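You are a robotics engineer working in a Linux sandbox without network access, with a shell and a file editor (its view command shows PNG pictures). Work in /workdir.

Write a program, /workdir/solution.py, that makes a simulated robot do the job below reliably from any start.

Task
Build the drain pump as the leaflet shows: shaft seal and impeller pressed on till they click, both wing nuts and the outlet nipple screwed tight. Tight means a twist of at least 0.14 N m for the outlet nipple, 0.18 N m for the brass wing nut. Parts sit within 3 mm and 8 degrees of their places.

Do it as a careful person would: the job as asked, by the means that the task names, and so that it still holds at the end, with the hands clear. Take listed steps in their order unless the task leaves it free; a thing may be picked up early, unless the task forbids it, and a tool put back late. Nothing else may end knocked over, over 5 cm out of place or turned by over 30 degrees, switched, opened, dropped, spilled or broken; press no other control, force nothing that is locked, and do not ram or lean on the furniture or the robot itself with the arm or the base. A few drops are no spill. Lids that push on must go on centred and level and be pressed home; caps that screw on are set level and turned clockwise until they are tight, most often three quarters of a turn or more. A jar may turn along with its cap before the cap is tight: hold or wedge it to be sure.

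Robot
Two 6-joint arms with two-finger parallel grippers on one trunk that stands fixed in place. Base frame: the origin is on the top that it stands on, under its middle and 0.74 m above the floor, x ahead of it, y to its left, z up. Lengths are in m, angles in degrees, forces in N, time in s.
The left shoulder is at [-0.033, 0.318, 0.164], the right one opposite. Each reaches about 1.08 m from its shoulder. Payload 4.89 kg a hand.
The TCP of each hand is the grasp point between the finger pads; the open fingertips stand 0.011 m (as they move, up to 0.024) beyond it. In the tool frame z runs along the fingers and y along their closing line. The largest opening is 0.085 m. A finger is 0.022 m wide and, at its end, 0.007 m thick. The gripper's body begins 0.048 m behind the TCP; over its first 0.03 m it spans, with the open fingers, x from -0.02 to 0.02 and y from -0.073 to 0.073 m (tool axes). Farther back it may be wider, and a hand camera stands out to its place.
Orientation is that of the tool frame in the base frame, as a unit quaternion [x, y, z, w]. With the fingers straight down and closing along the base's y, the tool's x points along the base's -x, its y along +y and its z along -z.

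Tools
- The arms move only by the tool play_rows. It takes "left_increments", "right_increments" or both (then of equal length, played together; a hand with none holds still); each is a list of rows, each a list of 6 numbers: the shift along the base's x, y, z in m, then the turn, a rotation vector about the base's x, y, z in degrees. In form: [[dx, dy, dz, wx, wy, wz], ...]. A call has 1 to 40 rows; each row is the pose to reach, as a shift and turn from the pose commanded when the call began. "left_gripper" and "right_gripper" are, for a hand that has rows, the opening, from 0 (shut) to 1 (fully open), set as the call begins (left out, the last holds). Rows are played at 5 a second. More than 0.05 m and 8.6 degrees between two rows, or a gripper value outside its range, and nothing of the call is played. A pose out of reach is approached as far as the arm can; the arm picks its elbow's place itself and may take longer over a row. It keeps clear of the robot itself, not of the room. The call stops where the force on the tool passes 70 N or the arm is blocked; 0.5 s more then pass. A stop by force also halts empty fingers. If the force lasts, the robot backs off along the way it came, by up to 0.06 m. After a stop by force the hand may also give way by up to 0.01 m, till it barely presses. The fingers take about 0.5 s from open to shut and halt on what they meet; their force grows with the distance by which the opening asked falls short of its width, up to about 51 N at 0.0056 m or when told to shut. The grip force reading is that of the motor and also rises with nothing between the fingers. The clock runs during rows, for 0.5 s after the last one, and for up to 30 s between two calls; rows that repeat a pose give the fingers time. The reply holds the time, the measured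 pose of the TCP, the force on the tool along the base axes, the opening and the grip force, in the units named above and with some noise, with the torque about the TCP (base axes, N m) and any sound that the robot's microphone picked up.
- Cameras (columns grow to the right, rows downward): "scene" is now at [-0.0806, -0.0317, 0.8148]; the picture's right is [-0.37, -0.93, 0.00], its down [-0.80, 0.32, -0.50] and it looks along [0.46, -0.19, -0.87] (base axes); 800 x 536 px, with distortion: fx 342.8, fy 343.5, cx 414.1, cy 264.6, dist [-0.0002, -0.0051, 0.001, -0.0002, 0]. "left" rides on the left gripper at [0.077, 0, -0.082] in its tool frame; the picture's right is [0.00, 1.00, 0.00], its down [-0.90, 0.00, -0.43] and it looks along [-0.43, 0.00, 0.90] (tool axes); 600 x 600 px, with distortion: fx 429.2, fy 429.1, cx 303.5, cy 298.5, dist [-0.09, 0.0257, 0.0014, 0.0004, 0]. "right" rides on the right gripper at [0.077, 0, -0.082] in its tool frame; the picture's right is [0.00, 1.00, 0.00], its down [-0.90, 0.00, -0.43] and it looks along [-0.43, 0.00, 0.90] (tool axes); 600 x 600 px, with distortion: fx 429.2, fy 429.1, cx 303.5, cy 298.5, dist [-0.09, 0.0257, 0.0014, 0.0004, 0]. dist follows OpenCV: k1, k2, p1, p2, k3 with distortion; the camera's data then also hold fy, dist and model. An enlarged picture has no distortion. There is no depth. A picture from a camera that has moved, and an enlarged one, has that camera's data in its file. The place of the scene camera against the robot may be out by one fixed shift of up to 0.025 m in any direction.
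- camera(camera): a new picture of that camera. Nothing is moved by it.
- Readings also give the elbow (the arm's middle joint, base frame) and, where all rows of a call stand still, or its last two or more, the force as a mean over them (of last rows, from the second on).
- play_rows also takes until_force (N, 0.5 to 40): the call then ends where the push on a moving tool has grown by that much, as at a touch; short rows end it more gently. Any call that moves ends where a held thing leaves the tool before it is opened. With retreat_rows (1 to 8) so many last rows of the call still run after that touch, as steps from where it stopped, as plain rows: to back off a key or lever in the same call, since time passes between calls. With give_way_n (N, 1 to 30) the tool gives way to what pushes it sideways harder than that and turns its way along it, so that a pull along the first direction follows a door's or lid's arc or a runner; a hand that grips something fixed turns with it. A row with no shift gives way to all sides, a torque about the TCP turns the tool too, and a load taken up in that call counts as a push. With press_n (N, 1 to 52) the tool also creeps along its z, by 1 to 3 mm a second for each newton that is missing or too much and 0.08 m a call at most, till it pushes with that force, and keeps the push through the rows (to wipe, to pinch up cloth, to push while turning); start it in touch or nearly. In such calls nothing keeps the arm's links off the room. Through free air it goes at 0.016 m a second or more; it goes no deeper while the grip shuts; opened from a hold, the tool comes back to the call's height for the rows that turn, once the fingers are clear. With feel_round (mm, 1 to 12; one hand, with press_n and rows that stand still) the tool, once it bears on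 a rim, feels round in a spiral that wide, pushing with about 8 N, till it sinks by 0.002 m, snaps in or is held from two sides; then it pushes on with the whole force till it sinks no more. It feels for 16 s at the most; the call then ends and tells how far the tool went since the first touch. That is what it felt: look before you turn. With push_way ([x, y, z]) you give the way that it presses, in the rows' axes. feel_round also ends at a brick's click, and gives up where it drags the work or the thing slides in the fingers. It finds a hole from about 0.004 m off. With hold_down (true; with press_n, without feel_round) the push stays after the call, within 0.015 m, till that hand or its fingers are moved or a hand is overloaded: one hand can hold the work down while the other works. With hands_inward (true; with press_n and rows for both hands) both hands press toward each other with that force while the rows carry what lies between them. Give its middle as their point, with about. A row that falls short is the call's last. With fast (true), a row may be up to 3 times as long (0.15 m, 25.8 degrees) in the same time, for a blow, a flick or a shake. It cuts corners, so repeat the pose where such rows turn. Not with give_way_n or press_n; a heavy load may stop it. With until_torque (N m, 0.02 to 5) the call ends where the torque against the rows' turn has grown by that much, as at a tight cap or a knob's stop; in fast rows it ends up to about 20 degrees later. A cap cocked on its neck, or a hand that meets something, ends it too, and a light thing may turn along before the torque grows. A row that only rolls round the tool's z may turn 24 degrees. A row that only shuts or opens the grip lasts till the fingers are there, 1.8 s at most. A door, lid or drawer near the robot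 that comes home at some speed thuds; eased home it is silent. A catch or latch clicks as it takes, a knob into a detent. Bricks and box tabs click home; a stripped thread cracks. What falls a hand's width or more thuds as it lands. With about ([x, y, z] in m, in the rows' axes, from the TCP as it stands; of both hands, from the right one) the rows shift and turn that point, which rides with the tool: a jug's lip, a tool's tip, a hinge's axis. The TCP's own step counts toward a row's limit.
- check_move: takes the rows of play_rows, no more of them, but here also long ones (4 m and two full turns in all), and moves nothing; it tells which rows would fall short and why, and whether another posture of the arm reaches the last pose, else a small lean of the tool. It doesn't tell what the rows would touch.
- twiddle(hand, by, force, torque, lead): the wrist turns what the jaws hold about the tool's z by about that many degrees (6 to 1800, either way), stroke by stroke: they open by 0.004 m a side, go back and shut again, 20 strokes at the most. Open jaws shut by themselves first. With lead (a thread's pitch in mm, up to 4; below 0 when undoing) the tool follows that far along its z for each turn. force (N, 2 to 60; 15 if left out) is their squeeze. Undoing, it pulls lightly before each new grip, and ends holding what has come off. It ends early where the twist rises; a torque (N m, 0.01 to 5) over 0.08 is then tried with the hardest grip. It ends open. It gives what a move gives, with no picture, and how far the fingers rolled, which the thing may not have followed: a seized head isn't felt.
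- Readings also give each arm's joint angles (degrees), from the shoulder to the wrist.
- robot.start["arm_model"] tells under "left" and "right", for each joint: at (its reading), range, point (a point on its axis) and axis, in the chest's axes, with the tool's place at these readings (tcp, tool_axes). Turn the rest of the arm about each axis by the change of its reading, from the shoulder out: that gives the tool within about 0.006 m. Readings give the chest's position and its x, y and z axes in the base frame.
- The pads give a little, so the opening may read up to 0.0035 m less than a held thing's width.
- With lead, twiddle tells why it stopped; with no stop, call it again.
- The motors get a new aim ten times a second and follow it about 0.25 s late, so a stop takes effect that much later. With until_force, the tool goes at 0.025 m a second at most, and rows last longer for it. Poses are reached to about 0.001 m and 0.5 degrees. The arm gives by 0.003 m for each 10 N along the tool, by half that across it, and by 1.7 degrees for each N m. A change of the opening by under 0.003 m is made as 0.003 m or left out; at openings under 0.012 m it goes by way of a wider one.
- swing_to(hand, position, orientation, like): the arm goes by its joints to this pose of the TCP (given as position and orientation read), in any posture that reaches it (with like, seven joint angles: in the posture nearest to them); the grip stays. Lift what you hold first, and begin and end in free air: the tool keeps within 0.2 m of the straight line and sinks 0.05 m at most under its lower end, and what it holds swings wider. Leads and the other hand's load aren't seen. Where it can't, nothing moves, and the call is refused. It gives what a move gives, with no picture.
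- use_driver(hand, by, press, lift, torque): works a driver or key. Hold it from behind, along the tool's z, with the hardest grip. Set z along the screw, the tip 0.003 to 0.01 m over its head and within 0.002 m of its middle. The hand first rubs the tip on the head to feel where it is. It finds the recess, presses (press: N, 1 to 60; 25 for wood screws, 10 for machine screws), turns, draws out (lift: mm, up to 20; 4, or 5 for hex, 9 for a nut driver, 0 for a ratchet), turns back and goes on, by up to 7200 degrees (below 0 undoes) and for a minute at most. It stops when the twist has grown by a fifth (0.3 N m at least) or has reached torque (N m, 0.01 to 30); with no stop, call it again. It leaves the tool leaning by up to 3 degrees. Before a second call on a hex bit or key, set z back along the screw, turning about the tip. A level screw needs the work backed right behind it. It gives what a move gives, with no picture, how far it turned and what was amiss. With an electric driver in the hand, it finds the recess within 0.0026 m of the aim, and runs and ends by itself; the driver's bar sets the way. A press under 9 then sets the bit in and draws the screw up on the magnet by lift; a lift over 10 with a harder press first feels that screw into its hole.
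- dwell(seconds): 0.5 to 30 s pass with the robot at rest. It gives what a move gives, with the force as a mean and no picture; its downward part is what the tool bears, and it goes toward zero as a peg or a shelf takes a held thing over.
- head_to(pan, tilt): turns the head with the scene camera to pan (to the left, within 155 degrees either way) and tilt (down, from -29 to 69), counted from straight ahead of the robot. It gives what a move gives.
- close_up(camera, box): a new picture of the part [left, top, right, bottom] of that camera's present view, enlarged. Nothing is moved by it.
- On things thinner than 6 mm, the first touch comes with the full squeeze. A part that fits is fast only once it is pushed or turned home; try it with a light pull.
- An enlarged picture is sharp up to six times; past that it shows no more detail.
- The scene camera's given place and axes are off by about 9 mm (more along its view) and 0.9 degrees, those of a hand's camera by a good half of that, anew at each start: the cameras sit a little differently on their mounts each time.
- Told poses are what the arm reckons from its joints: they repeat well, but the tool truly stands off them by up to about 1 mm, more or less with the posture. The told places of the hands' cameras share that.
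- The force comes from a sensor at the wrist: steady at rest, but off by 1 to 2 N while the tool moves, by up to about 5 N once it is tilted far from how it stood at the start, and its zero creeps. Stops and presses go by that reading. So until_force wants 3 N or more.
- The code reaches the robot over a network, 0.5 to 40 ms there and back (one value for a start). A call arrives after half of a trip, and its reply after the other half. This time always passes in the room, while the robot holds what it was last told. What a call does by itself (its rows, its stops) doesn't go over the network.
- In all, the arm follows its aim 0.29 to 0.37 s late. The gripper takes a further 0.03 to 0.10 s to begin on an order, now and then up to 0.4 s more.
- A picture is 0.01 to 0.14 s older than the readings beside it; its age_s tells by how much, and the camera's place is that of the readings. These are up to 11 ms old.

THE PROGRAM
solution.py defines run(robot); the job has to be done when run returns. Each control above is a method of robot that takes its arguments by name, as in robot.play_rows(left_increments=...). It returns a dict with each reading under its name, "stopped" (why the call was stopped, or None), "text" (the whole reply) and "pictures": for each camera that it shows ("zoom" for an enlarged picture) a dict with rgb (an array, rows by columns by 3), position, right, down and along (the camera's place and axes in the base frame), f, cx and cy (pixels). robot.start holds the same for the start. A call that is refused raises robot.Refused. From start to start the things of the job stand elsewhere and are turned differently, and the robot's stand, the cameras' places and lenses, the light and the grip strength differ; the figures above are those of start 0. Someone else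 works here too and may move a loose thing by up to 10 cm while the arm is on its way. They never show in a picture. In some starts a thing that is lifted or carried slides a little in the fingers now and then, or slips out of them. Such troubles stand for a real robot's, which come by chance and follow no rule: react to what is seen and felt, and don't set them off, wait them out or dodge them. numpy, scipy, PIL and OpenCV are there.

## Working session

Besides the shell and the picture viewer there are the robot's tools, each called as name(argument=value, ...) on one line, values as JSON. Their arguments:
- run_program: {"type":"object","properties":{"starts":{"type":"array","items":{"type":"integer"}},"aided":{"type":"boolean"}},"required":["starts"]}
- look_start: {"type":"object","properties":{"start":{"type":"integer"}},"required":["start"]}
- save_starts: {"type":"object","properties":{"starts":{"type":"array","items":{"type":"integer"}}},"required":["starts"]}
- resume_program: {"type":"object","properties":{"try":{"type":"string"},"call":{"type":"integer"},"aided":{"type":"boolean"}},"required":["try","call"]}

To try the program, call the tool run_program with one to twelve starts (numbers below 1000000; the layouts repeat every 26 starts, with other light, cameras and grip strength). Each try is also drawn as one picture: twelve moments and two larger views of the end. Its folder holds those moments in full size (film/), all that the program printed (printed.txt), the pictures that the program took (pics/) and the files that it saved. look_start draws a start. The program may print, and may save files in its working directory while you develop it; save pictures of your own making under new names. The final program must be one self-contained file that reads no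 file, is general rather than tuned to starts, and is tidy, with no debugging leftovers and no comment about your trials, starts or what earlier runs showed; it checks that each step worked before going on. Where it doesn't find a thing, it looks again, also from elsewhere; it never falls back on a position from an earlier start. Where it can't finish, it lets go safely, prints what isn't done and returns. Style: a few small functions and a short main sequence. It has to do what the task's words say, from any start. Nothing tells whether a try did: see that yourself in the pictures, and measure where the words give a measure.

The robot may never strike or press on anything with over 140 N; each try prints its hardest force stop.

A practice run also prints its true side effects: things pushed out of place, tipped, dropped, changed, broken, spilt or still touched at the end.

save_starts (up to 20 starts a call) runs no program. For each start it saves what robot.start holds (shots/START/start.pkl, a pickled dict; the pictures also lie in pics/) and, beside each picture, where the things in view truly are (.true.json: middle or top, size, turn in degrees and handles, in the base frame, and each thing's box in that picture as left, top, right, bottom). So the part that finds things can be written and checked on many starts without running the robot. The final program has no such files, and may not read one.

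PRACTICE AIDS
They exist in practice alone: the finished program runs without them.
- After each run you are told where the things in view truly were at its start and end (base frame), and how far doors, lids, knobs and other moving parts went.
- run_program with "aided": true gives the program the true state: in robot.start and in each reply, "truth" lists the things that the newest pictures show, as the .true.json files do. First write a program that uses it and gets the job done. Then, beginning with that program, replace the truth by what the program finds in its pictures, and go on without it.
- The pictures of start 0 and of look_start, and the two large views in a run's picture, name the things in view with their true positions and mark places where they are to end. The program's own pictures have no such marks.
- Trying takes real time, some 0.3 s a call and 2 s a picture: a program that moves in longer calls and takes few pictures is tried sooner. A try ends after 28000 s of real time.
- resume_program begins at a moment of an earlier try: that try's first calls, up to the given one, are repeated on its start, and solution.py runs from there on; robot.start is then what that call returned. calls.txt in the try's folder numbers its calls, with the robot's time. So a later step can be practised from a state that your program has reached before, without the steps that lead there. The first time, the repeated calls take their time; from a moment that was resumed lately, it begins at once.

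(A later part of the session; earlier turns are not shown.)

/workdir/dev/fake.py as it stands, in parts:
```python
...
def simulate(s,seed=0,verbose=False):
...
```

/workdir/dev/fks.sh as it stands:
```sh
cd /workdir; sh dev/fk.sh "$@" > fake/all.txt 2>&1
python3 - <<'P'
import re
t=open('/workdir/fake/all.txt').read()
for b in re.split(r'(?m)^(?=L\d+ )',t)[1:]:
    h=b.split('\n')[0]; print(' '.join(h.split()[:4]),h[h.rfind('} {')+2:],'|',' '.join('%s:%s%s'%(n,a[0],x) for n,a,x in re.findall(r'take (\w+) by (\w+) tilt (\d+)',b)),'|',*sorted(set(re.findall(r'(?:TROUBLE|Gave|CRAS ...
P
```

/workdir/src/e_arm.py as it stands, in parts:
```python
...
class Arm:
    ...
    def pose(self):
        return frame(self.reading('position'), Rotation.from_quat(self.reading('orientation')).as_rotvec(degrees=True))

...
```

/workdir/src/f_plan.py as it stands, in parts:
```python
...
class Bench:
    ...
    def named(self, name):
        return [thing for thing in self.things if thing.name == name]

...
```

```bash
cd /workdir && cat src/g_find.py
```

```text
# ---------------------------------------------------------------- finding the things

def enter(bench, found):
    """Notes a thing that was seen, unless it is known better already."""
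    known = [thing for thing in bench.named(found.name) if thing is not bench.pump or found.kind is thing.kind]
    near = min(known, key=lambda thing: apart(thing.pose, found.pose), default=None)
    if near and apart(near.pose, found.pose) < 0.025 + 1.5 * abs(near.doubt - found.doubt):
        better = (found.doubt, -found.score) < (near.doubt, -near.score)
    elif len(known) < bench.loose[found.name]:
        return bench.things.append(found)
    else:
        near = min(known, key=lambda thing: thing.score, default=None)
        better = near and found.score > near.score and found.doubt <= near.doubt
    if better:
        near.pose, near.doubt, near.score = found.pose, found.doubt, found.score


def mistaken(bench, thing):
    """Whether a sighting is one that has proved wrong before."""
    return any(other.name == thing.name and apart(other.pose, thing.pose) < 0.015
               and abs(lean(other.pose) - lean(thing.pose)) < 20 for other in bench.mistaken)


def plausible(bench, view, thing):
    """Whether a thing could stand at its place: where the work is, and inside no other thing."""
    sure = [Thing(other.kind, other.pose) for other in bench.things if other.doubt <= HAND_DOUBT and other.score > 0.6
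            and other.name != thing.name and thing.name not in ('board', 'motor')]
    spot = np.r_[thing.pose[:2, 3], 0, 0]
    inside = thing.name not in ('ring', 'ball') and any(thing_gaps(other, spot) <= 0 for other in view.screens + sure)
    return bench.in_front(spot[:3]) and not inside and not mistaken(bench, thing)


def notice(bench, view, doubt):
    """Notes all the things that a wide view shows."""
    eye = view.camera[:3, 3]
    shown = view.shows(GROUND) & (norm(GROUND - eye, axis=1) < 1.45 * eye[2]) & bench.in_front(GROUND)
    bench.glances += shown * (1 if doubt < HEAD_DOUBT else 0.2)
    if shown.sum() < 10:
        return
    area = np.array([GROUND[shown].min(0) - 0.03, GROUND[shown].max(0) + 0.03])[:, :2]
    for kind in KINDS.values():
        if kind.name == 'motor' and bench.pump:
            kind = bench.pump.kind
        if not (kind.circles and bench.loose[kind.name]):
            continue
        for thing in sightings(view, kind, area, lambda thing: plausible(bench, view, thing)):
            if plausible(bench, view, thing):
                view.screens.append(thing.at(thing.pose))
                thing.doubt = doubt if norm(thing.pose[:3, 3] - eye) < 1.4 * eye[2] else max(doubt, HEAD_DOUBT / 2)
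                enter(bench, thing)


def head_view(bench, box):
    balls = np.vstack([MAST, bench.builder.balls, bench.helper.balls])
    return View(bench.robot.close_up(camera='scene', box=box)['pictures']['zoom'], np.zeros(6), balls)


def look_with_head(bench):
    """Turns the head till it sees the leaflet, and searches the table in front of that."""
    for tilt, pan in itertools.product((69, 55), (-20, 150, 60, -110)):
        bench.robot.head_to(pan=pan, tilt=tilt)
        leaflet = leaflet_in(head_view(bench, [0, 0, 800, 536]))
        if leaflet:
            break
    else:
        raise Trouble('found no leaflet')
    leaflet.doubt = HEAD_DOUBT
    bench.hint = carry(leaflet.pose, np.array([0, -0.3, 0]))
    enter(bench, leaflet)
    for x, y in itertools.product((110, 360), (70, 276)):
        view = head_view(bench, [x, y, x + 330, y + 260])
        view.screens = [Thing(leaflet.kind, leaflet.pose)]
        notice(bench, view, HEAD_DOUBT)


def resting_places(bench, view, kind):
    """Where a wide view shows lumps that are none of the known things; first those that are low and near the hint."""
    eye, half, places = view.camera[:3, 3], min(kind.shape.height / 2, kind.shape.radius), []
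    large = bench.named('motor') + bench.named('board')
    for ray in lumps(view, kind):
        points = eye + np.outer((np.linspace(0.14, half - MM, 70) - eye[2]) / ray[2], ray)
        place = points[np.argmax(points[:, 2] - half <= surface(large, points))]
        known = [thing for thing in bench.things if thing not in large] + list(bench.screws.values())
        if bench.in_front(place) and view.shows(place[None])[0] and all(thing_gaps(thing, np.r_[place, 0]) > 0 for thing in known):
            places.append(place)
    return sorted(places, key=lambda place: norm(place - bench.hint) + 3 * place[2])


def look_closer(bench, arm, kind):
    """Searches enlarged pictures for a part that may have fallen over, or onto something."""
    wide, kind = bench.look(arm), kind._replace(tint=PURE_BRASS) if kind.name == 'nut' else kind
    wide.screens = bench.named('motor') + bench.named('leaflet')
    for place in resting_places(bench, wide, kind)[:6]:
        view = bench.look(arm, place, kind.shape.radius + 0.02)
        thing, view.screens = tumbled(view, kind, place), bench.things
        screwed = any(apart(part.pose, thing.pose) < 0.01 for part in bench.screws.values())
        if thing.score > 0.6 and tinted(view, thing) and locate([view], thing, 0.002) and not (screwed or mistaken(bench, thing)):
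            thing.doubt = HAND_DOUBT
            return enter(bench, thing)


def look_with_hand(bench, arm):
    """Searches what a hand's camera shows."""
    view = bench.look(arm)
    for known in bench.named('leaflet'):
        leaflet = known.doubt > HAND_DOUBT and len(view.outline(known)[0]) > 60 and leaflet_in(view, known)
        if leaflet:
            known.pose, known.doubt = leaflet.pose, HAND_DOUBT
        view.screens.append(Thing(known.kind, known.pose))
    notice(bench, view, HAND_DOUBT)
    for name in sorted(bench.lost - {'motor'}):
        if len(bench.named(name)) < bench.loose[name]:
            look_closer(bench, arm, KINDS[name])


def viewpoint(bench, arm, thing, distance, avoid=()):
    """A plan to point a hand's camera at a thing, from another side than the poses in avoid."""
    yaws = [yaw for yaw in range(0, 360, 15)
            if all(norm(difference(pose, spin(yaw) @ DOWN)[3:]) > 65 for pose in avoid)]
    tilts, aim = (0, 15, -15, 30, -28), frame(-CAMERA - SIGHT * distance)
    options = [frame(thing.middle) @ spin(yaw) @ DOWN @ frame(turn=(0, -tilt, 0)) @ aim for yaw in yaws for tilt in tilts]
    sight = np.pad(CAMERA + np.arange(0.05, distance - 0.06, 0.02)[:, None] * SIGHT, ((0, 0), (0, 1)))
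    return yaws and choose(bench, arm, [[backed(pose), pose] for pose in options], np.tile(np.abs(tilts), len(yaws)) / 30,
                           arm.width if arm.held else OPEN, np.vstack([sight, arm.load]), [thing])


def go(bench, plan, pose, width=None):
    make_way(bench, plan)
    travel(bench, plan.arm, pose, None if plan.arm.held else width)


def look_from(bench, thing, distances):
    """Points the hand camera that gets there best at a thing's supposed place; gives its arm, or None."""
    for distance in distances:
        plans = list(filter(None, (viewpoint(bench, arm, thing, distance) for arm in (bench.builder, bench.helper))))
        if plans:
            plan = min(plans, key=lambda plan: plan.cost + (plan.arm is bench.helper))
            with contextlib.suppress(Trouble):
                go(bench, plan, plan.poses[-1], OPEN)
            return plan.arm
    return None


def visit(bench, thing):
    arm = look_from(bench, thing, (0.42, 0.33, 0.5))
    if arm:
        look_with_hand(bench, arm)


def survey(bench, names, looks=30):
    """Looks about, first near the bench's hint, till the parts named are found and have been seen from a hand."""
    for _ in range(looks):
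        vague = sorted((t for t in bench.things if t.doubt > HAND_DOUBT), key=lambda t: t.name not in ('motor', 'leaflet'))
        if vague and bench.named('motor'):
            visit(bench, vague[0])
            if vague[0].doubt > HAND_DOUBT and vague[0].name == 'leaflet':
                vague[0].doubt = HAND_DOUBT
            elif vague[0].doubt > HAND_DOUBT:
                bench.things.remove(vague[0])
        elif any(len(bench.named(name)) < bench.loose[name] for name in names):
            open_ground = bench.in_front(GROUND) & (cdist(GROUND[:, :2], FEET).min(1) > 0.09)
            spot = GROUND[np.where(open_ground, bench.glances + norm(GROUND - bench.hint, axis=1), np.inf).argmin()]
            visit(bench, Thing(KINDS['ball'], frame(spot)))
            bench.glances += 0.5 * (norm(GROUND - spot, axis=1) < 0.07)
        else:
            return


def lose(bench, thing):
    """Forgets where a thing was; the next search begins there."""
    if thing in bench.things:
        bench.things.remove(thing)
    bench.lost.add(thing.name)
    bench.glances[:], bench.hint = 0, thing.pose[:3, 3] * (1, 1, 0)
```

```bash
cd /workdir && cat src/i_build.py
```

```text
# ---------------------------------------------------------------- putting parts on the pump

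SEAL_SEAT, IMPELLER_SEAT, RING_SEAT, HOUSING_SEAT = (0, 0, 71), (0, 0, 83), (0, 0, 65.5), (0, 0, 71.2)
NUT_SEATS, BALL_SEAT, NIPPLE_SEAT = ((-STUD, 0, 102.4), (STUD, 0, 102.4)), (0, OUTLET, 96), (0, OUTLET, 103)
SHAFT_TOP, STUD_TOP, OUTLET_TOP = 93.7, 111, 113.2
ANY_TURN = range(0, 360, 10)


def on_pump(bench, seat, height=None):
    """The pose of a seat (mm in the motor's frame), or of the place at another height over it."""
    return bench.pump.pose @ frame(np.array([*seat[:2], seat[2] if height is None else height]) * MM)


def sees_pump(bench, seat, reach, turns=(0,)):
    """Measures the pump from the builder's hand, most closely round a seat; tells whether it is there."""
    arm = bench.builder
    views = [bench.look(arm, on_pump(bench, seat)[:3, 3], 0.045), bench.look(arm)]
    for view in views:
        view.screens = [arm.held] if arm.held else []
    return track(views, bench.pump, reach, turns)


def hover(bench, seat, hold, turns, roll=None, width=None):
    """Goes high over a seat, with the wrist near a roll if one is given, and finds the pump; gives the turn taken."""
    arm = bench.builder
    for _ in range(3):
        high = on_pump(bench, seat, bench.pump.shape.height / MM + 15)
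        poses = np.array([high @ spin(turn) @ inv(hold) for turn in turns])
        costs = 0 if roll is None else abs(joints_for(arm.hand, poses)[:, 5] - roll) / 10
        plan = choose(bench, arm, [[backed(pose), pose] for pose in poses], costs, width or arm.width, arm.load, [bench.pump])
        if not plan:
            raise Trouble('the hand cannot get over the pump')
        go(bench, plan, plan.poses[-1], width)
        if arm.held:
            check_hold(bench, arm)
        if sees_pump(bench, seat, 0.02, range(-20, 21, 2)):
            return heading(inv(high) @ plan.poses[-1] @ hold)
        lose(bench, bench.pump)
        survey(bench, ['motor'])
        if not bench.named('motor'):
            bench.things.append(bench.pump)
        bench.pump = bench.named('motor')[0]
    raise Trouble('the pump could not be measured')


def line_up(bench, seat, entry, turns=ANY_TURN, roll=None):
    """Brings the held part level over its seat, just above the height at which it first touches."""
    arm = bench.builder
    turn = spin(hover(bench, seat, arm.hold, turns, roll))
    arm.line(on_pump(bench, seat, entry + 8) @ turn @ inv(arm.hold))
    check_hold(bench, arm, closely=True)
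    if not sees_pump(bench, seat, 0.002):
        raise Trouble(f'the {arm.held.name} could not be lined up')
    arm.line(on_pump(bench, seat, entry + 2.5) @ turn @ inv(arm.hold))


def sink(arm, height, force=5):
    """Lowers the held part to rest at a height (mm), feeling round for the hole if it stands on the rim."""
    lower(arm, height * MM, force)
    if arm.held.pose[2, 3] > (height + 6) * MM:
        arm.play(np.zeros((4, 6)), press_n=8, feel_round=3)
        arm.lift(3 * MM)
        lower(arm, height * MM, force)
    if arm.held.pose[2, 3] > (height + 2.5) * MM:
        raise Trouble(f'the {arm.held.name} does not go down to its seat')


def add(bench, part, seat):
    """Makes a part a piece of the pump; one whose turn is not fixed counts as a plain post."""
    pump, kind, shape = bench.pump, part.kind, part.shape
    if kind.period in (60, 180):
        shape = Shape(solids=[post(shape.radius / MM, 0, shape.height / MM)])
    pump.shape = pump.shape.plus(shape, np.array(seat) * MM)
    pump.kind = pump.kind._replace(shape=pump.shape)
    if part.name in ('impeller', 'housing'):
        skin, *circles = ((radius, height + seat[2]) for radius, height in (kind.skin, *kind.circles))
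        pump.kind = pump.kind._replace(circles=circles, skin=skin, tint=kind.tint)


def stand_motor(bench):
    bench.pump = make_handy(bench, 'motor')


def lay_on_shaft(bench, name, seat):
    fetch(bench, name)
    bench.builder.clicks = 0
    line_up(bench, seat, SHAFT_TOP)
    sink(bench.builder, seat[2] + 1)
    add(bench, release(bench.builder), seat)


def press_home(bench, seat, height):
    """Presses on a part of this height (mm) on the shaft, with the fingers astride the shaft, till it clicks."""
    arm, width = bench.builder, 0.009
    tips = inv(rise(fingertips(width)) @ DOWN)
    turn = spin(hover(bench, seat, tips, ANY_TURN, width=width))
    arm.line(on_pump(bench, seat, max(seat[2] + height, SHAFT_TOP) + 6) @ turn @ inv(tips))
    arm.lift((seat[2] + height - 3) * MM - (arm.pose @ tips)[2, 3], 0.0025, until_force=5)
    for force in (25, 38, 52):
        arm.play(np.zeros((8, 6)), press_n=force)
        if arm.clicks:
            break
    arm.lift(0.04)
    if not arm.clicks:
        raise Trouble('there was no click')


def red_on_seat(bench):
    """The share of the ring's seat that the builder's camera sees as red."""
    seat, shares = on_pump(bench, RING_SEAT), []
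    view = bench.look(bench.builder, seat[:3, 3], 0.04)
    view.screens = [bench.pump]
    for radius in (25.4, 28):
        points = carry(seat, rim(radius, 5)[:, :3] * MM)
        red, green, _ = view.colours(points[None])[0].T
        shown = view.shows(points)
        shares.append(np.sum(shown & (2 * np.log(red / green) > 0.4)) / max(shown.sum(), 12))
    return min(shares)


def settle_ring(bench, turn):
    """Centres a ring that hangs askew, from inside and from outside, and presses it down."""
    arm, above = bench.builder, 115
    turn = spin(hover(bench, RING_SEAT, inv(rise(fingertips(0.03)) @ DOWN), (turn, turn + 180), width=0.03))
    for first, then, height in ((12, 35, 97.5), (74, 58.6, 66.5), (50, 50, 69)):
        start = on_pump(bench, RING_SEAT, above) @ turn @ rise(fingertips(then * MM)) @ DOWN
        arm.line(start, width=first * MM)
        arm.lift((height - above) * MM, 0.005, until_force=6)
        arm.grip(then * MM)
        arm.grip(first * MM)
        arm.line(start)
    arm.lift(0.025, width=0.07)


def lay_ring(bench):
    """Lets the ring down over the impeller, held by its wall with the fingers away from the studs, and settles it."""
    arm = bench.builder
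    if not bench.named('ring'):
        hover(bench, RING_SEAT, inv(rise(0.04) @ DOWN), ANY_TURN, width=OPEN)
    if bench.named('ring') or red_on_seat(bench) < 0.1:
        fetch(bench, 'ring')
        level = heading(inv(arm.hold) @ DOWN)
        line_up(bench, RING_SEAT, 103, (-level, 180 - level))
        lower(arm, 0.097, force=4)
        lose(bench, release(arm))
    bench.loose['ring'] = 1
    for turn in (45, 135, 45, 135):
        share = red_on_seat(bench)
        if share > 0.96:
            bench.loose['ring'] = 0
            return add(bench, Thing(KINDS['ring'], frame()), RING_SEAT)
        if share > 0.1:
            settle_ring(bench, turn)
    raise Trouble('the ring does not lie round the boss')


def lay_housing(bench):
    fetch(bench, 'housing')
    line_up(bench, HOUSING_SEAT, STUD_TOP, (0,))
    sink(bench.builder, HOUSING_SEAT[2], force=10)
    add(bench, release(bench.builder), HOUSING_SEAT)


def lay_ball(bench):
    arm = bench.builder
    fetch(bench, 'ball')
    line_up(bench, BALL_SEAT, OUTLET_TOP)
    lower(arm, (OUTLET_TOP - GRIPS['ball'].tips) * MM, force=4)
    ball = release(arm)
    ball.pose = on_pump(bench, BALL_SEAT, BALL_SEAT[2] + 7)
    if not tinted(bench.look(arm, ball.middle, 0.02), ball):
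        raise Trouble('the ball does not lie in the outlet')
    add(bench, ball, BALL_SEAT)


# ---------------------------------------------------------------- screwing

class Thread(NamedTuple):
    """In mm: the heights at which the part first touches and at which it rests on the thread, and the pitch.
    grip is how it is held to be turned."""
    entry: float
    start: float
    pitch: float
    grip: Grip


THREADS = {'nut': Thread(STUD_TOP, 108.5, 1, Grip(11.2, 2.8, 38)),
           'nipple': Thread(OUTLET_TOP + 1, 114, 4, Grip(8, 33.8, 44))}
FIRST_STROKE = 310
SNUG_TWIST, NUT_TWIST, NIPPLE_TWIST = 0.13, 0.26, 0.24


def turning(degrees, step, depth=0.0):
    """Rows that turn the tool clockwise by so much, at a depth under where it stands."""
    angles = np.linspace(0, degrees, int(np.ceil(abs(degrees) / step)) + 1)[1:]
    return np.c_[np.zeros((len(angles), 2)), 0 * angles - depth, np.zeros((len(angles), 2)), -angles]


def upward_force(arm):
    arm.play(np.zeros((3, 6)))
    return arm.reading('wrist_force')[2]


def start_thread(bench, name, seat):
    """Sets a part on its thread and turns it till a light pull shows that it has caught."""
    arm, thread = bench.builder, THREADS[name]
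    fetch(bench, name)
    line_up(bench, seat, thread.entry, roll=-160)
    free = upward_force(arm)
    sink(arm, thread.start)
    stroke = min(FIRST_STROKE, LIMITS[5, 1] - 5 - arm.joints[5])
    rows = turning(stroke, 8.2, 2 * MM)
    rows[:, 2] += rows[:, 5] / 360 * (thread.pitch + 0.7) * MM
    arm.play(np.vstack([(0, 0, -2 * MM, 0, 0, 0), rows]), about=(arm.held.pose - arm.pose)[:3, 3].tolist())
    for _ in range(4):
        arm.lift(2.5 * MM)
        pull = free - upward_force(arm)
        if pull > 3:
            break
    else:
        raise Trouble(f'the {name} did not catch its thread')
    arm.lift(-0.3 * MM * pull)
    part = release(arm)
    part.turned = stroke
    bench.screws[seat] = part
    add(bench, part, seat)


def get_round(bench, seat):
    """Puts the open fingers round the part on a thread, with room for the wrist to turn."""
    arm, part = bench.builder, bench.screws[seat]
    grip = THREADS[part.name].grip
    turns = heading(inv(bench.pump.pose) @ part.pose) + np.arange(0, 360, part.kind.period or 15)
    turn = hover(bench, seat, inv(grasp(grip)), turns, -110, grip.opening * MM)
    part.pose = on_pump(bench, seat, part.pose[2, 3] / MM) @ spin(turn)
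    views = [bench.look(arm, part.middle, 0.03)]
    if not track(views, part, 0.001, range(-36, 37, 3), (0.001, 0.001, 0.0015, 0, 0, 10)):
        raise Trouble(f'the {part.name} is not on its thread')
    turn = heading(inv(bench.pump.pose) @ part.pose) if part.kind.period else turn
    reach_round(arm, part, on_pump(bench, seat, part.pose[2, 3] / MM) @ spin(turn) @ grasp(grip))
    return part


def let_go_of(arm, part):
    grip = THREADS[part.name].grip
    part.pose = arm.pose @ inv(grasp(grip))
    arm.grip(grip.opening * MM)
    arm.lift(0.045)


def run_down(bench, seat, degrees):
    """Spins a part down its thread by half turns, till it has turned so far in all or begins to resist."""
    arm, lean_on = bench.builder, 4 * MM
    part = get_round(bench, seat)
    thread = THREADS[part.name]
    while True:
        by, before = min(degrees - part.turned, 180), arm.pose
        end = (0, 0, -thread.pitch * MM * by / 360, 0, 0, -by)
        rows = np.vstack([np.zeros((3, 6)), (0, 0, -lean_on, 0, 0, 0), turning(by, 22.5, lean_on), end, end])
        stopped = arm.play(rows, 0, until_torque=0.2)
        part.turned += (heading(before) - heading(arm.pose) + 90) % 360 - 90
        if stopped or part.turned > degrees - 10:
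            return let_go_of(arm, part)
        arm.play(np.vstack([np.zeros((3, 6)), turning(-180, 22.5)]), thread.grip.opening * MM)


def tighten(bench, seat, most, target):
    """Turns a part on, by so many degrees at most, leaning on it so that the pump stays; tells whether it is tight."""
    arm, lean_on = bench.builder, 7 * MM
    part = get_round(bench, seat)
    turned, twist = 0, 0.0
    upward_force(arm)
    free = arm.reading('ft_torque')[2]
    arm.grip(0)
    arm.lift(-lean_on)
    while twist < target and turned < most:
        step = np.clip(90 * (target - twist), 4, 20) if turned else 4
        rows = turning(step, 10)
        arm.play(np.vstack([rows, rows[-1], rows[-1]]))
        turned, twist = turned + step, arm.reading('ft_torque')[2] - free
    arm.play([(0, 0, 0, 0, 0, 2 * twist)] * 2)
    arm.lift(lean_on)
    let_go_of(arm, part)
    return twist >= target


def tighten_nuts(bench):
    """Tightens the nuts by turns, so that the housing stays level: till one is snug, then till both are tight."""
    tight = []
    for seat in NUT_SEATS[::-1] * 8:
        tight.append(tighten(bench, seat, 120, NUT_TWIST if any(tight) else SNUG_TWIST))
        if sum(tight) > 2 and all(tight[-2:]):
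            return
    raise Trouble('the wing nuts do not get tight')


def tighten_nipple(bench):
    if not any(tighten(bench, NIPPLE_SEAT, 200, NIPPLE_TWIST) for _ in range(4)):
        raise Trouble('the nipple does not get tight')


# ---------------------------------------------------------------- the job

def raise_hands(bench):
    for arm in (bench.builder, bench.helper):
        wake(arm)


def find_parts(bench):
    """Finds the parts, and notes the area of the table that they and the robot stand on."""
    look_with_head(bench)
    for arm in (bench.builder, bench.helper):
        look_with_hand(bench, arm)
    survey(bench, GRIPS, looks=14)
    survey(bench, ['motor'])
    feet = [thing.balls[thing.balls[:, 2] < 0.02, :2] for thing in bench.things]
    sides = ConvexHull(np.vstack([FEET, *feet])).equations
    bench.ground = GROUND[(GROUND[:, :2] @ sides[:, :2].T + sides[:, 2] < -0.02).all(1)]


def free_hands(bench):
    """Draws the hands back; what they still hold is set down, what they lost is to be searched for."""
    for arm in (bench.builder, bench.helper):
        if arm.holding:
            set_down(bench, arm)
        arm.line(backed(arm.pose), 0.012)
        if arm.held:
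            bench.loose[arm.held.name] += 1
            lose(bench, release(arm))


def recover(bench):
    """Gets ready to try a step again; a pump that is still open is stood ready anew."""
    free_hands(bench)
    if bench.pump and bench.loose['ring']:
        stand_motor(bench)


def withdraw(bench):
    """Ends with the hands empty, if they can be emptied, and high."""
    for _ in range(2):
        with contextlib.suppress(Trouble):
            free_hands(bench)
    for arm in (bench.builder, bench.helper):
        with contextlib.suppress(Trouble):
            arm.lift(max(0.3 - arm.pose[2, 3], 0))


def attempt(bench, step, *details):
    """Does a step, trying again where it goes wrong."""
    for tries in range(12):
        try:
            if tries:
                recover(bench)
            return step(bench, *details)
        except Trouble as trouble:
            last = trouble
    raise last


STEPS = (('raise the hands', raise_hands),
         ('find the parts', find_parts),
         ('stand the motor ready', stand_motor),
         ('put the seal on', lay_on_shaft, 'seal', SEAL_SEAT),
         ('press the seal home', press_home, SEAL_SEAT, 12),
         ('put the impeller on', lay_on_shaft, 'impeller', IMPELLER_SEAT),
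         ('press the impeller home', press_home, IMPELLER_SEAT, 13),
         ('lay the ring round the boss', lay_ring),
         ('put the housing on', lay_housing),
         ('start the first wing nut', start_thread, 'nut', NUT_SEATS[0]),
         ('run the first wing nut down', run_down, NUT_SEATS[0], 1870),
         ('start the second wing nut', start_thread, 'nut', NUT_SEATS[1]),
         ('run the second wing nut down', run_down, NUT_SEATS[1], 1870),
         ('tighten the wing nuts', tighten_nuts),
         ('put the ball in', lay_ball),
         ('start the nipple', start_thread, 'nipple', NIPPLE_SEAT),
         ('run the nipple down', run_down, NIPPLE_SEAT, 800),
         ('tighten the nipple', tighten_nipple))


def run(robot):
    bench, steps = Bench(robot), list(STEPS)
    try:
        while steps:
            attempt(bench, *steps[0][1:])
            steps.pop(0)
    except (Trouble, robot.Refused) as trouble:
        print(f'Gave up: {trouble}. Not done: {"; ".join(step[0] for step in steps)}.')
    withdraw(bench)
```

```bash
cd /workdir && cat dev/fk.sh && time sh dev/fks.sh
```

```text
cd /workdir; export OMP_NUM_THREADS=1 OPENBLAS_NUM_THREADS=1
echo ${@:-$(seq 0 25)} | tr ' ' '\n' | xargs -P2 -I{} sh -c 'timeout 280 python3 dev/fake.py {} > fake/{}.txt 2>&1'
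for s in ${@:-$(seq 0 25)}; do cat fake/$s.txt; done
L0 t=575 h=[0.03/0.11/0.19] cpu=12 {} | seal:r12 impeller:r35 | 
L1 t=562 h=[0.04/0.05/0.1] cpu=11 {} | impeller:r24 nipple:r12 | 
L2 t=94 h=[0.0/0.0/0.0] cpu=7 {} |  | Gave up: the right camera could not be set right. Not done: stand the moto TROUBLE stand_motor: the right camera could not be set right 
L3 t=653 h=[0.04/0.14/0.22] cpu=27 {} | motor:r0 seal:r12 impeller:r12 | 
L4 t=690 h=[0.04/0.17/0.36] cpu=35 {} | impeller:r12 ring:r12 housing:r12 nut:r12 nipple:l12 | 
L5 t=632 h=[0.04/0.1/0.16] cpu=17 {} | motor:r0 seal:r12 impeller:r24 ring:r12 | 
L6 t=520 h=[0.03/0.09/0.15] cpu=10 {} | impeller:r12 | 
L7 t=504 h=[0.04/0.1/0.16] cpu=8 {} |  | 
L8 t=770 h=[0.07/0.13/0.18] cpu=24 {} | motor:l0 seal:r35 | 
L9 t=546 h=[0.03/0.07/0.14] cpu=10 {} | impeller:r12 ball:r12 | 
L10 t=720 h=[0.03/0.08/0.17] cpu=16 {'right-arm': (0.017, "start_thread('nut',)", 395)} | ring:r24 housing:l12 nut:r35 nut:r45 ball:r12 nipple:r12 | 
L11 t=714 h=[0.03/0.09/0.22] cpu=18 {} | motor:l0 seal:r35 impeller:r12 ring:l0 nut:r35 ball:r35 | 
L12 t=598 h=[0.04/0.04/0.08] cpu=12 {} | motor:l0 ball:r24 | 
L13 t=644 h=[0.03/0.07/0.13] cpu=13 {} | nut:l0 ball:l0 nipple:r35 | 
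L14 t=570 h=[0.03/0.04/0.1] cpu=10 {} | impeller:r12 ball:r24 | 
L15 t=648 h=[0.04/0.04/0.08] cpu=14 {} | seal:r35 impeller:l0 nut:r12 nipple:r24 | 
L16 t=612 h=[0.03/0.06/0.19] cpu=14 {} | seal:r12 impeller:l12 nut:r12 | 
L17 t=644 h=[0.04/0.17/0.29] cpu=19 {} | motor:l0 impeller:r24 | 
L18 t=607 h=[0.04/0.13/0.17] cpu=19 {} | motor:r12 impeller:r12 | 
L19 t=673 h=[0.03/0.13/0.22] cpu=17 {} | motor:l0 impeller:r24 nut:r12 ball:r24 | 
L20 t=563 h=[0.03/0.06/0.18] cpu=11 {} | impeller:r12 nut:r24 | 
L21 t=660 h=[0.03/0.11/0.18] cpu=20 {} | motor:l0 seal:r12 impeller:r24 | 
L22 t=579 h=[0.04/0.07/0.16] cpu=10 {} | seal:r12 impeller:r24 | 
L23 t=565 h=[0.03/0.05/0.12] cpu=10 {} | seal:r12 impeller:r35 | 
L24 t=544 h=[0.02/0.05/0.11] cpu=9 {} | seal:r24 nut:r12 | 
L25 t=633 h=[0.04/0.09/0.17] cpu=14 {} | motor:l12 seal:r12 impeller:r35 ball:r12 | 
real	3m26.003s
user	6m33.698s
sys	0m6.668s
```

```bash
cd /workdir && cat dev/feas.py && cat dev/stage.py && cat src/y.py
```

```text
import sys,time; sys.path.insert(0,'/workdir/dev')
from st import *
rng=np.random.default_rng(1)
def pose_for(name,lying,base):
    r={'nut':7.35,'seal':10,'nipple':16.9}.get(name,0)*.001
    return base@G.spin(rng.uniform(0,360))@(G.frame((0,r,r),(90,0,0)) if lying else G.frame())
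def sample(b,name,where,lying):
    for _ in range(500):
        if where=='plate': base=b.pump.pose@G.frame((rng.choice([-1,1])*rng.uniform(.038,.066),rng.uniform(-.05,.05),.006))
        elif where=='near': a=rng.uniform(0,360); base=b.pump.pose@G.spin(a)@G.frame((rng.uniform(.07,.14),0,0))
        elif where=='board': base=b.named('board')[0].pose@G.frame((rng.uniform(-.1,.025),rng.uniform(-.034,.034),.009))
        else: base=G.frame(b.ground[rng.integers(len(b.ground))])
        t=G.Thing(G.KINDS[name],pose_for(name,lying,base),.002); B=t.balls.copy(); B[:,2]+=.0005
        if np.linalg.norm(G.FEET-base[:2,3],axis=1).min()<.13: continue
        if all((G.thing_gaps(G.Thing(o.kind,o.pose),B)>.0005).all() for o in b.things): return t
for spec in sys.argv[1:]:
    name,where,lying=spec.split(','); out=[]; t0=time.time()
    for s in (63,64,65,66,68,70,72,73,74,69):
        for k in range(2):
            b=load('040_start%d'%s,9 if name in('nut','nipple','ball') else 3)
            for t in b.things:
                if t is not b.pump: t.kind=G.KINDS[t.name]; t.shape=t.kind.shape
                if t.name=='board': t.doubt=.002
            b.things.remove(b.named(name)[0])
            t=sample(b,name,where,int(lying)) if b.named('board') or where!='board' else None
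            if not t: continue
            b.things.append(t); r='-'
            if G.suits(b,t): r='S'
            else:
                for b.margin in (G.ROOMY,G.TIGHT):
                    p=G.mover(b,t,G.TILTS)
                    if p: r=p.arm.hand[0]; break
                else: r='g' if any(G.grasp_plan(b,a,t,G.TILTS,True) for a in (b.builder,b.helper)) else '-'
            out.append(r)
    print(spec,''.join(out),'%.0fs'%(time.time()-t0),flush=True)

def _target(bench,where):
    if where[0]=='board': return bench.named('board')[0].pose@frame(np.array(where[1:4])*MM,(0,0,where[4]))
    if where[0]=='pump': return bench.pump.pose@frame(np.array(where[1:4])*MM,(0,0,where[4]))
    return free_spots(bench,bench.builder.held)[where[1]]@frame((0,0,where[3]*MM),(0,0,where[4]))
def _drop(bench,name,where,tilt):
    arm=bench.builder
    if not arm.holding: fetch(bench,name)
    t=_target(bench,where); poses=[t@spin(k)@frame(turn=(tilt*(name=='nut'),tilt*(name!='nut'),0))@inv(arm.hold) for k in ((0,180) if name=='nut' and where[0]!='table' else range(0,360,30))]
    plan=choose(bench,arm,[[backed(p),p] for p in poses],0,arm.opening,arm.load,[x for x in bench.things if x.name in('board','motor')])
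    if not plan: print('NO DROP PLAN'); return False
    go(bench,plan,plan.poses[-1]); print('DROP at',P(arm.held.pose))
    with contextlib.suppress(Trouble): arm.grip(arm.opening)
    return True
def _again(bench,name):
    free_hands(bench); fetch(bench,name)
def _stage(bench):
    dead=set()
    for name,where,tilt in SCENES:
        if name in dead: continue
        print('SCENE',name,where,tilt,'call',bench.robot.n,'t=%.0f'%bench.robot.t)
        if bench.builder.held and bench.builder.held.name!=name: free_hands(bench)
        try:
            if not _drop(bench,name,where,tilt): _S.setdefault('troubles',[]).append(name+' nodrop'); continue
        except Trouble as e: print('TROUBLE staging',e)
        for k in range(4):
            try: _again(bench,name); print('RECOVERED',name,'t=%.0f'%bench.robot.t); _S.setdefault('troubles',[]).append('%s ok%d'%(name,k)); break
            except Trouble as e:
                print('TROUBLE',e,[f.name for f in traceback.extract_tb(e.__traceback__)][1:])
                if 'found no' in str(e): k=3; dead.add(name); bench.loose[name]=len(bench.named(name)); _S.setdefault('troubles',[]).append(name+' UNFOUND'); break
        else: dead.add(name); _S.setdefault('troubles',[]).append(name+' FAILED')
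        if name=='nut' and name in dead: dead.discard(name); bench.things[:]=[t for t in bench.things if t.name!='nut']; dead.add(name)
survey.__defaults__=(8,)
STEPS=STEPS[:RESUME[1]]+(('stage',_stage),)

import os,sys
RESUME=None
VERBOSE=True
def _wrap(name,show):
    f=globals()[name]
    def g(*a,**k):
        o=f(*a,**k); s=show(o,*a,**k)
        if s: print(s)
        return o
    globals()[name]=g
_S={'n':0}
def _shot(view,*things,tag=''):
    _S['n']+=1; n='o%03d_%s'%(_S['n'],tag); overlay(view,*things,name=n)
    pickle.dump(([dict({k:x for k,x in v.__dict__.items() if k not in('rgb','tones','fields','screens')},screens=[_flat(t,{}) for t in v.screens]) for v in _S['fit'][0]],_flat(things[0],{})),open(n+'.pkl','wb')); return n
_look=Bench.look
def look(self,*a):
    v=_look(self,*a); v.call=self.robot.n-_S.get('base',0); _S['view']=v; return v
Bench.look=look
_fit=fit
def fit(views,thing,*a,**k):
    o=_fit(views,thing,*a,**k); _S['share']=o; _S['fit']=(views,thing.at(thing.pose)); return o
def _last(tag):
    v,t=_S['fit']; return '%s share %.2f %s'%(P(t.pose),_S['share'],_shot(v[0] if tag=='pump' else v[-1],t,tag=tag))
def _accepted(o,thing,twin,needs=0):
    v=_S['fit'][0]; _S['fit']=(v,twin); _S['share']=twin.score
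    return '   track %s %s %s'%(thing.name,o,_last('pump' if len(v)==2 and thing.name=='motor' else thing.name))
_wrap('accept',_accepted)
_wrap('measure_hold',lambda o,b,arm:'   holds %s %s %s hold %s'%(arm.held.name,o,_last('held'),P(inv(arm.hold)@DOWN)))
def _red(o,b):
    _S['fit']=([_S['view']],Thing(KINDS['ring'],on_pump(b,RING_SEAT))); _S['share']=o; return '   red '+_last('red')
_wrap('red_on_seat',_red)
_wrap('align',lambda o,views,thing:'   align %s %d views %s mount %s'%(thing.name,len(views),_last('cal'),np.round(views[0].mount*[1e3,1e3,1e3,1,1,1],2)))
def _tumbled(o,view,kind,point):
    _S['fit']=([view],o); _S['share']=o.score; return '   tumbled %s at %s %s'%(kind.name,np.round(point*1000),_last('tum'))
_wrap('tumbled',_tumbled)
_wrap('resting_places',lambda o,b,v,kind:'   lumps %s call %d: %s'%(kind.name,v.call,np.round(np.array(o)*1000).astype(int).tolist()[:10]))
_play=Arm.play
def play(self,rows,width=None,**o):
    try: r=_play(self,rows,width,**o)
    except Trouble: say(self,'SLIP'); raise
    st=[f.name for f in traceback.extract_stack()[:-1] if f.name not in('shift','line','lift','play','g','<lambda>','<genexpr>')]
    if r or st[-1] not in ('grip','upward_force','follow','go_straight') or self.held and not self.holding: say(self,self.hand[0]+':'+st[-1][:9])
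    return r
Arm.play=play
_attempt=attempt
_wrap('enter',lambda o,b,t:'   seen %s %s doubt %.3f score %.2f'%(t.name,P(t.pose),t.doubt,t.score) if t.name=='motor' or t.doubt<.02 and _S.get('k',0)>1 else None)
_expect=Arm.expect
def expect(self,goal):
    try: _expect(self,goal)
    except Trouble: print('   MISS',P(goal),self.joints,self.reply['text'][:420]); raise
Arm.expect=expect
def _state(bench):
    d=dict(bench.__dict__); d.pop('robot'); d['builder'],d['helper']=({k:v for k,v in a.__dict__.items() if k!='robot'} for a in (bench.builder,bench.helper))
    for a in ('builder','helper'): d[a]['reply']={k:v for k,v in d[a]['reply'].items() if k!='pictures'}
    return d
class _Pk(pickle.Pickler):
    def persistent_id(s,o): return o.__name__ if isinstance(o,type) and o in (Thing,Shape,Kind) else None
    def reducer_override(s,o): return NotImplemented
def _flat(o,memo):
    if id(o) in memo: return memo[id(o)]
    if isinstance(o,Kind): return ('@Kind',[_flat(x,memo) for x in o])
    if isinstance(o,(Thing,Shape)):
        memo[id(o)]=r=['@'+type(o).__name__,{}]; r[1].update({k:_flat(v,memo) for k,v in o.__dict__.items()}); return r
    if isinstance(o,dict): return {k:_flat(v,memo) for k,v in o.items()}
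    if isinstance(o,list): return [_flat(v,memo) for v in o]
    return o
def _unflat(o,memo):
    if id(o) in memo: return memo[id(o)]
    if isinstance(o,tuple) and len(o)==2 and isinstance(o[0],str) and o[0]=='@Kind':
        v=[_unflat(x,memo) for x in o[1]]; k=KINDS[v[0]]
        if len(v[1].edges)==len(k.shape.edges) and len(v[1].solids)==len(k.shape.solids): return k
        return k._replace(shape=v[1],circles=v[3],skin=v[4],tint=GREY if tuple(v[5])==GREY else v[5])
    if isinstance(o,list) and o and isinstance(o[0],str) and o[0][:1]=='@':
        memo[id(o)]=r=object.__new__({'@Thing':Thing,'@Shape':Shape}[o[0]]); r.__dict__.update({k:_unflat(v,memo) for k,v in o[1].items()}); return r
    if isinstance(o,dict): return {k:_unflat(v,memo) for k,v in o.items()}
    if isinstance(o,list): return [_unflat(v,memo) for v in o]
    return o
def attempt(bench,step,*d):
    k=_S['k']=_S.get('k',-1)+1
    if RESUME and k<RESUME[1]: return
    if RESUME and k==RESUME[1]:
        import glob
        s=_unflat(pickle.load(open(glob.glob('/workdir/runs/%s*/state%02d.pkl'%RESUME)[0],'rb')),{}); bench.robot.n=s.pop('n')
        for a in ('builder','helper'): getattr(bench,a).__dict__.update(s.pop(a))
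        bench.__dict__.update(s); bench.lost|=s.get('dropped',set())
        for t in bench.things:
            if t is not bench.pump: t.kind=KINDS[t.name]; t.shape=t.kind.shape
    else:
        if k: bench.builder.play(np.zeros((1,6)))
        pickle.dump(_flat(dict(_state(bench),n=bench.robot.n),{}),open('state%02d.pkl'%k,'wb'))
    print('STEP %d %s call %d t=%.0f cpu=%.0f'%(k,STEPS[k][0],bench.robot.n,bench.robot.t,time.process_time()))
    def w(bench,*d):
        try: return step(bench,*d)
        except Trouble as e:
            _S.setdefault('troubles',[]).append('%d:%s'%(k,e)); print('TROUBLE',e,[f.name for f in traceback.extract_tb(e.__traceback__)][1:]); raise
    _attempt(bench,w,*d)
    if k==1: inventory(bench)
_run=run
def run(robot):
    robot=Spy(robot); out=sys.stdout; sys.stdout=open('log.txt','w',buffering=1)
    try: _run(robot)
    except Exception: _S.setdefault('troubles',[]).append('CRASH '+traceback.format_exc()[-700:]); traceback.print_exc(file=sys.stdout)
    sys.stdout=out
    print(*[l.strip()[:200] for l in open('log.txt') if l.startswith('Gave')],'END t=%.0f pics=%d cpu=%.0f'%(robot.t,robot.pics,time.process_time()),_S.get('troubles',''))
```

```bash
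cd /workdir && cat fake/2.txt | cut -c1-250 | head -40; cat dev/fake.py
```

```text
L2 t=94 h=[0.0/0.0/0.0] cpu=7 motor [0.311, -0.342] r=0.26 turns {'left': [15, 60], 'right': [-98, -75]} {}
    find_parts t=68; TROUBLE stand_motor: the right camera could not be set right; TROUBLE stand_motor: the right camera could not be set right; TROUBLE stand_motor: the right camera could not be set right; TROUBLE stand_motor: the right camera could
"""Kinematic stand-in for the robot, with truth-based perception: tests the planning only."""
import sys,time,pickle,traceback,numpy as np
sys.path.insert(0,'/workdir/dev')
from data import *
from scipy.spatial.transform import Rotation as Rot
MODS='a_geo b_shapes c_see d_kin e_arm f_plan g_find h_hand i_build'.split()
def simulate(s,seed=0,verbose=False):
    g=lib(*MODS); G=type('G',(),g); frame=g['frame']; inv=np.linalg.inv; rng=np.random.default_rng(seed)
    st=pickle.load(open(f'/workdir/shots/{s}/start.pkl','rb'))
    T=[g['Thing'](g['KINDS'][t['name'].split()[-1]],tpose(g,t)) for t in L[s]]
    if not any(t.name=='leaflet' for t in T): T.append(g['Thing'](g['KINDS']['leaflet'],frame((-.174,.079,0),(0,0,85))))
    for t in T: t.mounted=False
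    log=[]
    class R:
        Refused=type('Refused',(Exception,),{})
        def __init__(r):
            r.start=st; r.q={h:np.delete(np.array(st[h+'_joint angles'],float),2) for h in ('left','right')}
            r.pose={h:frame(st[h+'_position'])@frame(turn=Rot.from_quat(st[h+'_orientation']).as_rotvec(degrees=True)) for h in r.q}
            r.w={h:.085 for h in r.q}; r.held={h:None for h in r.q}; r.t=0; r.pan=0; r.worst={}; r.pics=0; r.fz=0; r.calls=0; r.hs=[]; r.step=''; r.turns={h:[999,-999] for h in r.q}
        def reply(r,text=''):
            o={'stopped':None,'text':text,'clock':r.t}
            for h in r.q:
                o.update({h+'_position':r.pose[h][:3,3].round(4),h+'_orientation':Rot.from_matrix(r.pose[h][:3,:3]).as_quat(),h+'_width':r.w[h],h+'_joint angles':np.insert(r.q[h],2,0),
                  h+'_wrist_force':[0,0,r.fz],h+'_ft_torque':[0,0,1.0*(r.held[h] is not None)],h+'_grip_force':0})
            return o
        def check(r,h):
            o='left' if h=='right' else 'right'; held=r.held[h]
            B=g['body'](h,r.q[h],r.w[h],held[0].at(held[1]).balls if held else g['NOTHING'])[0]
            def note(k,v):
                if v<r.worst.get(k,(9,))[0]: r.worst[k]=(round(float(v),3),r.step,round(r.t))
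            note(h+'-arm',g['ball_gaps'](B,g['body'](o,r.q[o],r.w[o])[0]).min()); note(h+'-mast',g['ball_gaps'](B,g['MAST']).min())
            r.turns[h]=[min(r.turns[h][0],round(r.q[h][0])),max(r.turns[h][1],round(r.q[h][0]))]
            for t in T:
                if any(x and x[0] is t for x in r.held.values()): continue
                gaps=g['thing_gaps'](t,B); near=g['apart'](t.pose,r.pose[h])<(.125 if t.mounted or t.name in('motor','board') else .06) and t.name!='leaflet'
                note(h+'-'+t.name,gaps[6:58 if near else None].min())
        def play_rows(r,**k):
            h='left' if 'left_increments' in k else 'right'; rows=np.array(k[h+'_increments']); assert 1<=len(rows)<=40,len(rows); r.calls+=1
            if h+'_gripper' in k:
                w=k[h+'_gripper']*.085
                if r.held[h] and w>r.w[h]+.003:
                    t=r.held[h][0]; r.held[h]=None; t.pose=g['upright'](t.pose)
                    if t.pose[2,3]<.03: t.pose[2,3]=0; log.append('put %s %s by %s'%(t.name,t.pose[:2,3].round(2),h))
                    else:
                        t.mounted=True; t.pose[2,3]={'ring':.0655,'ball':.096,'seal':.071,'impeller':.083,'housing':.0712}.get(t.name,t.pose[2,3])
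                if not r.held[h]:
                    r.w[h]=w
                    for t in T:
                        gr=g['THREADS'][t.name].grip if t.mounted and t.name in g['THREADS'] else g['GRIPS'].get(t.name)
                        if gr and w<gr.width*.001:
                            p=(inv(t.pose)@r.pose[h]@frame((0,0,g['fingertips'](gr.width*.001))))[:3,3]*1000
                            if abs(np.hypot(*p[:2])-gr.aside)<7 and abs(p[2]-gr.tips)<(4 if t.name=='motor' else 9) and (not t.mounted or t.name in('nut','nipple')):
                                r.held[h]=(t,inv(r.pose[h])@t.pose); r.w[h]=gr.width*.001
                                if not t.mounted: log.append('take %s by %s tilt %.0f'%(t.name,h,180-g['lean'](r.pose[h])))
            p0=r.pose[h]; prev=p0; r.fz=-5 if abs(rows[-1][2]-.0025)<1e-6 else r.fz if not rows.any() else 0
            for row in rows:
                p=g['displaced'](p0,row); d=g['difference'](prev,p)
                pure=np.linalg.norm(d[:3])<1e-6 and np.linalg.norm(np.cross(d[3:],p[:3,2]))<.5
                assert np.linalg.norm(d[:3])<=.05 and np.linalg.norm(d[3:])<=(24 if pure else 8.6),('row too long',d)
                q=g['joints_for'](h,p)[0]
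                if abs(r.q[h][1]+83)<25 and abs(r.q[h][0])>150: q=r.q[h]
                assert np.isfinite(q).all(),('unreachable',h,r.step,r.q[h].round(),p[:3,3])
                assert abs(q-r.q[h]).max()<30,('jump',h,r.step,q.round(),r.q[h].round())
                r.q[h]=q; r.pose[h]=prev=p; r.t+=.2
                if r.held[h]: r.held[h][0].pose=p@r.held[h][1]
                r.check(h)
                if r.held[h] and not r.held[h][0].mounted and g['apart'](p,next(t for t in T if t.name=='motor').pose)>(-1 if r.held[h][0].name=='motor' else .12): r.hs.append(r.held[h][0].pose[2,3])
            r.t+=.5
            return r.reply('heard: snap' if 'press_n' in k else '')
        def swing_to(r,hand,position,orientation,like):
            r.q[hand]=np.delete(like,2); r.pose[hand]=g['links'](hand,r.q[hand])[-1][0]; r.t+=4; return r.reply()
        def head_to(r,pan,tilt): r.pan=pan; r.t+=2; return r.reply()
        def close_up(r,camera,box):
            r.pics+=1
            if camera=='scene':
                a,b=np.radians(r.pan),np.radians(69); al=np.array([np.cos(a)*np.cos(b),np.sin(a)*np.cos(b),-np.sin(b)]); ri=np.array([np.sin(a),-np.cos(a),0])
                pos=np.array([-.14,0,.82])+.06*np.array([np.cos(a),np.sin(a),0]); f,cx,cy,W=343,414,265,800
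            else:
                P=r.pose[camera]; pos=g['carry'](P,g['CAMERA']); al=P[:3,:3]@g['SIGHT']; ri=P[:3,1]; f,cx,cy,W=429,300,300,600
            k=W/(box[2]-box[0])
            return {'pictures':{'zoom':dict(rgb=np.zeros((int(k*(box[3]-box[1])),W,3),np.uint8),f=f*k,cx=(cx-box[0])*k,cy=(cy-box[1])*k,position=pos,right=ri,down=np.cross(al,ri),along=al)}}
    robot=R()
    def visible(view,t):
        keep=view.screens; view.screens=[x for x in T if x.name=='leaflet' and x is not t]
        v=view.shows(g['carry'](t.pose,t.shape.edges[:,:3])).mean(); view.screens=keep; return v
    def noisy(view,t):
        e=.02 if view.tool is None else .004
        return g['Thing'](t.kind,frame((*rng.normal(0,e,2),0))@t.pose,score=.7)
    g['look_closer']=lambda *a:None
    g['sightings']=lambda view,kind,area,pl:[noisy(view,t) for t in T if t.name==kind.name and not t.mounted and t.pose[2,3]<.03 and visible(view,t)>.75 and (t.pose[:2,3]>area[0]).all() and (t.pose[:2,3]<area[1]).all() and not(view.tool is None and t.name in('nut','seal','ball','board') and rng.random()<.4)]
    g['leaflet_in']=lambda view,guess=None:next((noisy(view,t) for t in T if t.name=='leaflet' and visible(view,t)>.3),None)
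    def track(views,thing,reach,turns=(0,),freedom=None,needs=0):
        t=min((t for t in T if t.name==thing.name),key=lambda t:g['apart'](t.pose,thing.pose))
        if t.mounted: return True
        if g['apart'](t.pose,thing.pose)>reach+.004 or max(visible(v,t) for v in views)<.2: log.append('UNSEEN %s %.2f'%(t.name,visible(views[-1],t))); return False
        thing.pose,thing.doubt=t.pose.copy(),.002; return True
    g['track']=g['locate']=track
    g['align']=lambda views,thing:(log.append('cal on %s %d views, vis %s'%(thing.name,len(views),round(min(visible(v,next(t for t in T if t.name==thing.name)) for v in views),1))),track(views,thing,.05))[1]*1.
    g['measure_hold']=lambda bench,arm:robot.held[arm.hand] is not None
    g['tinted']=lambda *a:True; g['red_on_seat']=lambda b:1.*any(t.name=='ring' and t.mounted for t in T)
    att=g['attempt']
    def attempt(bench,step,*d):
        def wrapped(bench,*d):
            robot.step=step.__name__+str(d[:1] if d and isinstance(d[0],str) else '')
            try: step(bench,*d)
            except g['Trouble'] as e: log.append('TROUBLE %s: %s'%(robot.step,e)); raise
            if step.__name__ in('find_parts','stand_motor'): log.append('%s t=%.0f'%(robot.step,robot.t))
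        robot.bench=bench
        return att(bench,wrapped,*d)
    g['attempt']=attempt; g['print']=lambda *a:log.append(' '.join(map(str,a))[:110])
    t0=time.process_time()
    try: g['run'](robot)
    except Exception as e: log.append('CRASH '+traceback.format_exc()[-900:])
    m=next(t for t in L[s] if 'motor' in t['name'])['centre']
    print(f'L{s} t={robot.t:.0f} h={np.percentile(robot.hs or [0],[50,90,100]).round(2).tolist()}'.replace(', ','/')+f' cpu={time.process_time()-t0:.0f} motor {m[:2]} r={np.hypot(m[0]-.06,m[1]+.42):.2f} turns {robot.turns}',{k:v for k,v in robot.worst.items() if v[0]<(.02 if 'arm' in k else .004)})
    print('    '+'; '.join(l for l in log if verbose or not (l.startswith('take') and l.endswith('right tilt 0') and 'motor' not in l)),flush=True)
    return g,robot,T
if __name__=='__main__':
    for s in map(int,sys.argv[1:]): simulate(s)
```

```bash
cd /workdir && cat fake/2.txt | tr ';' '\n' | uniq -c | cut -c1-200; cat > /tmp/t2.py <<'E'
import sys; sys.path.insert(0,'/workdir/dev')
import fake,numpy as np
g,robot,T=fake.simulate(2)
b=robot.bench
for t in b.things: print(t.name,t.pose[:3,3].round(3),t.doubt,round(g['heading'](t.pose)))
print(b.builder.joints,b.helper.joints,g['turn_range'](b,b.builder),g['turn_range'](b,b.helper))
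for n in ('motor','housing','board','impeller','nipple'):
    for t in b.named(n): print(n,len(list(g['viewpoints'](b,b.builder,t))))
E
python3 /tmp/t2.py | cut -c1-300
```

```text
      1 L2 t=94 h=[0.0/0.0/0.0] cpu=7 motor [0.311, -0.342] r=0.26 turns {'left': [15, 60], 'right': [-98, -75]} {}
      1     find_parts t=68
     12  TROUBLE stand_motor: the right camera could not be set right
      1  Gave up: the right camera could not be set right. Not done: stand the motor ready
      1  put the seal on
      1  press the 
L2 t=94 h=[0.0/0.0/0.0] cpu=8 motor [0.311, -0.342] r=0.26 turns {'left': [15, 60], 'right': [-98, -75]} {}
    find_parts t=68; TROUBLE stand_motor: the right camera could not be set right; TROUBLE stand_motor: the right camera could not be set right; TROUBLE stand_motor: the right camera could not be set right; TROUBLE stand_motor: the right camera could not be set right; TROUBLE stand_motor: the right 
leaflet [ 0.505 -0.165  0.   ] 0.012 -47
ring [ 0.186 -0.018  0.019] 0.012 -44
board [ 0.242 -0.054  0.   ] 0.012 -44
motor [ 0.308 -0.343  0.   ] 0.012 -43
housing [ 0.522 -0.454  0.   ] 0.012 -7
impeller [ 0.18  -0.247  0.   ] 0.012 117
nipple [ 0.138 -0.336  0.   ] 0.012 -69
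ball [ 0.069 -0.274  0.   ] 0.012 179
seal [ 0.023 -0.226  0.   ] 0.012 -21
nut [ 0.323 -0.478  0.   ] 0.012 155
nut [ 0.571 -0.628  0.   ] 0.012 1
[-79.18125495 -30.95792617 123.10369081  89.73528127  60.08800654
 -94.82524647] [ 40.66780263  56.70766458  19.92162579 103.27353973  81.05907185
 162.78905877] (np.float64(-167.18125495107302), np.float64(-69.18125495107303)) (np.float64(-29.332197367362085), np.float64(128.66780263263792))
motor 1
housing 0
board 0
impeller 0
nipple 0
```

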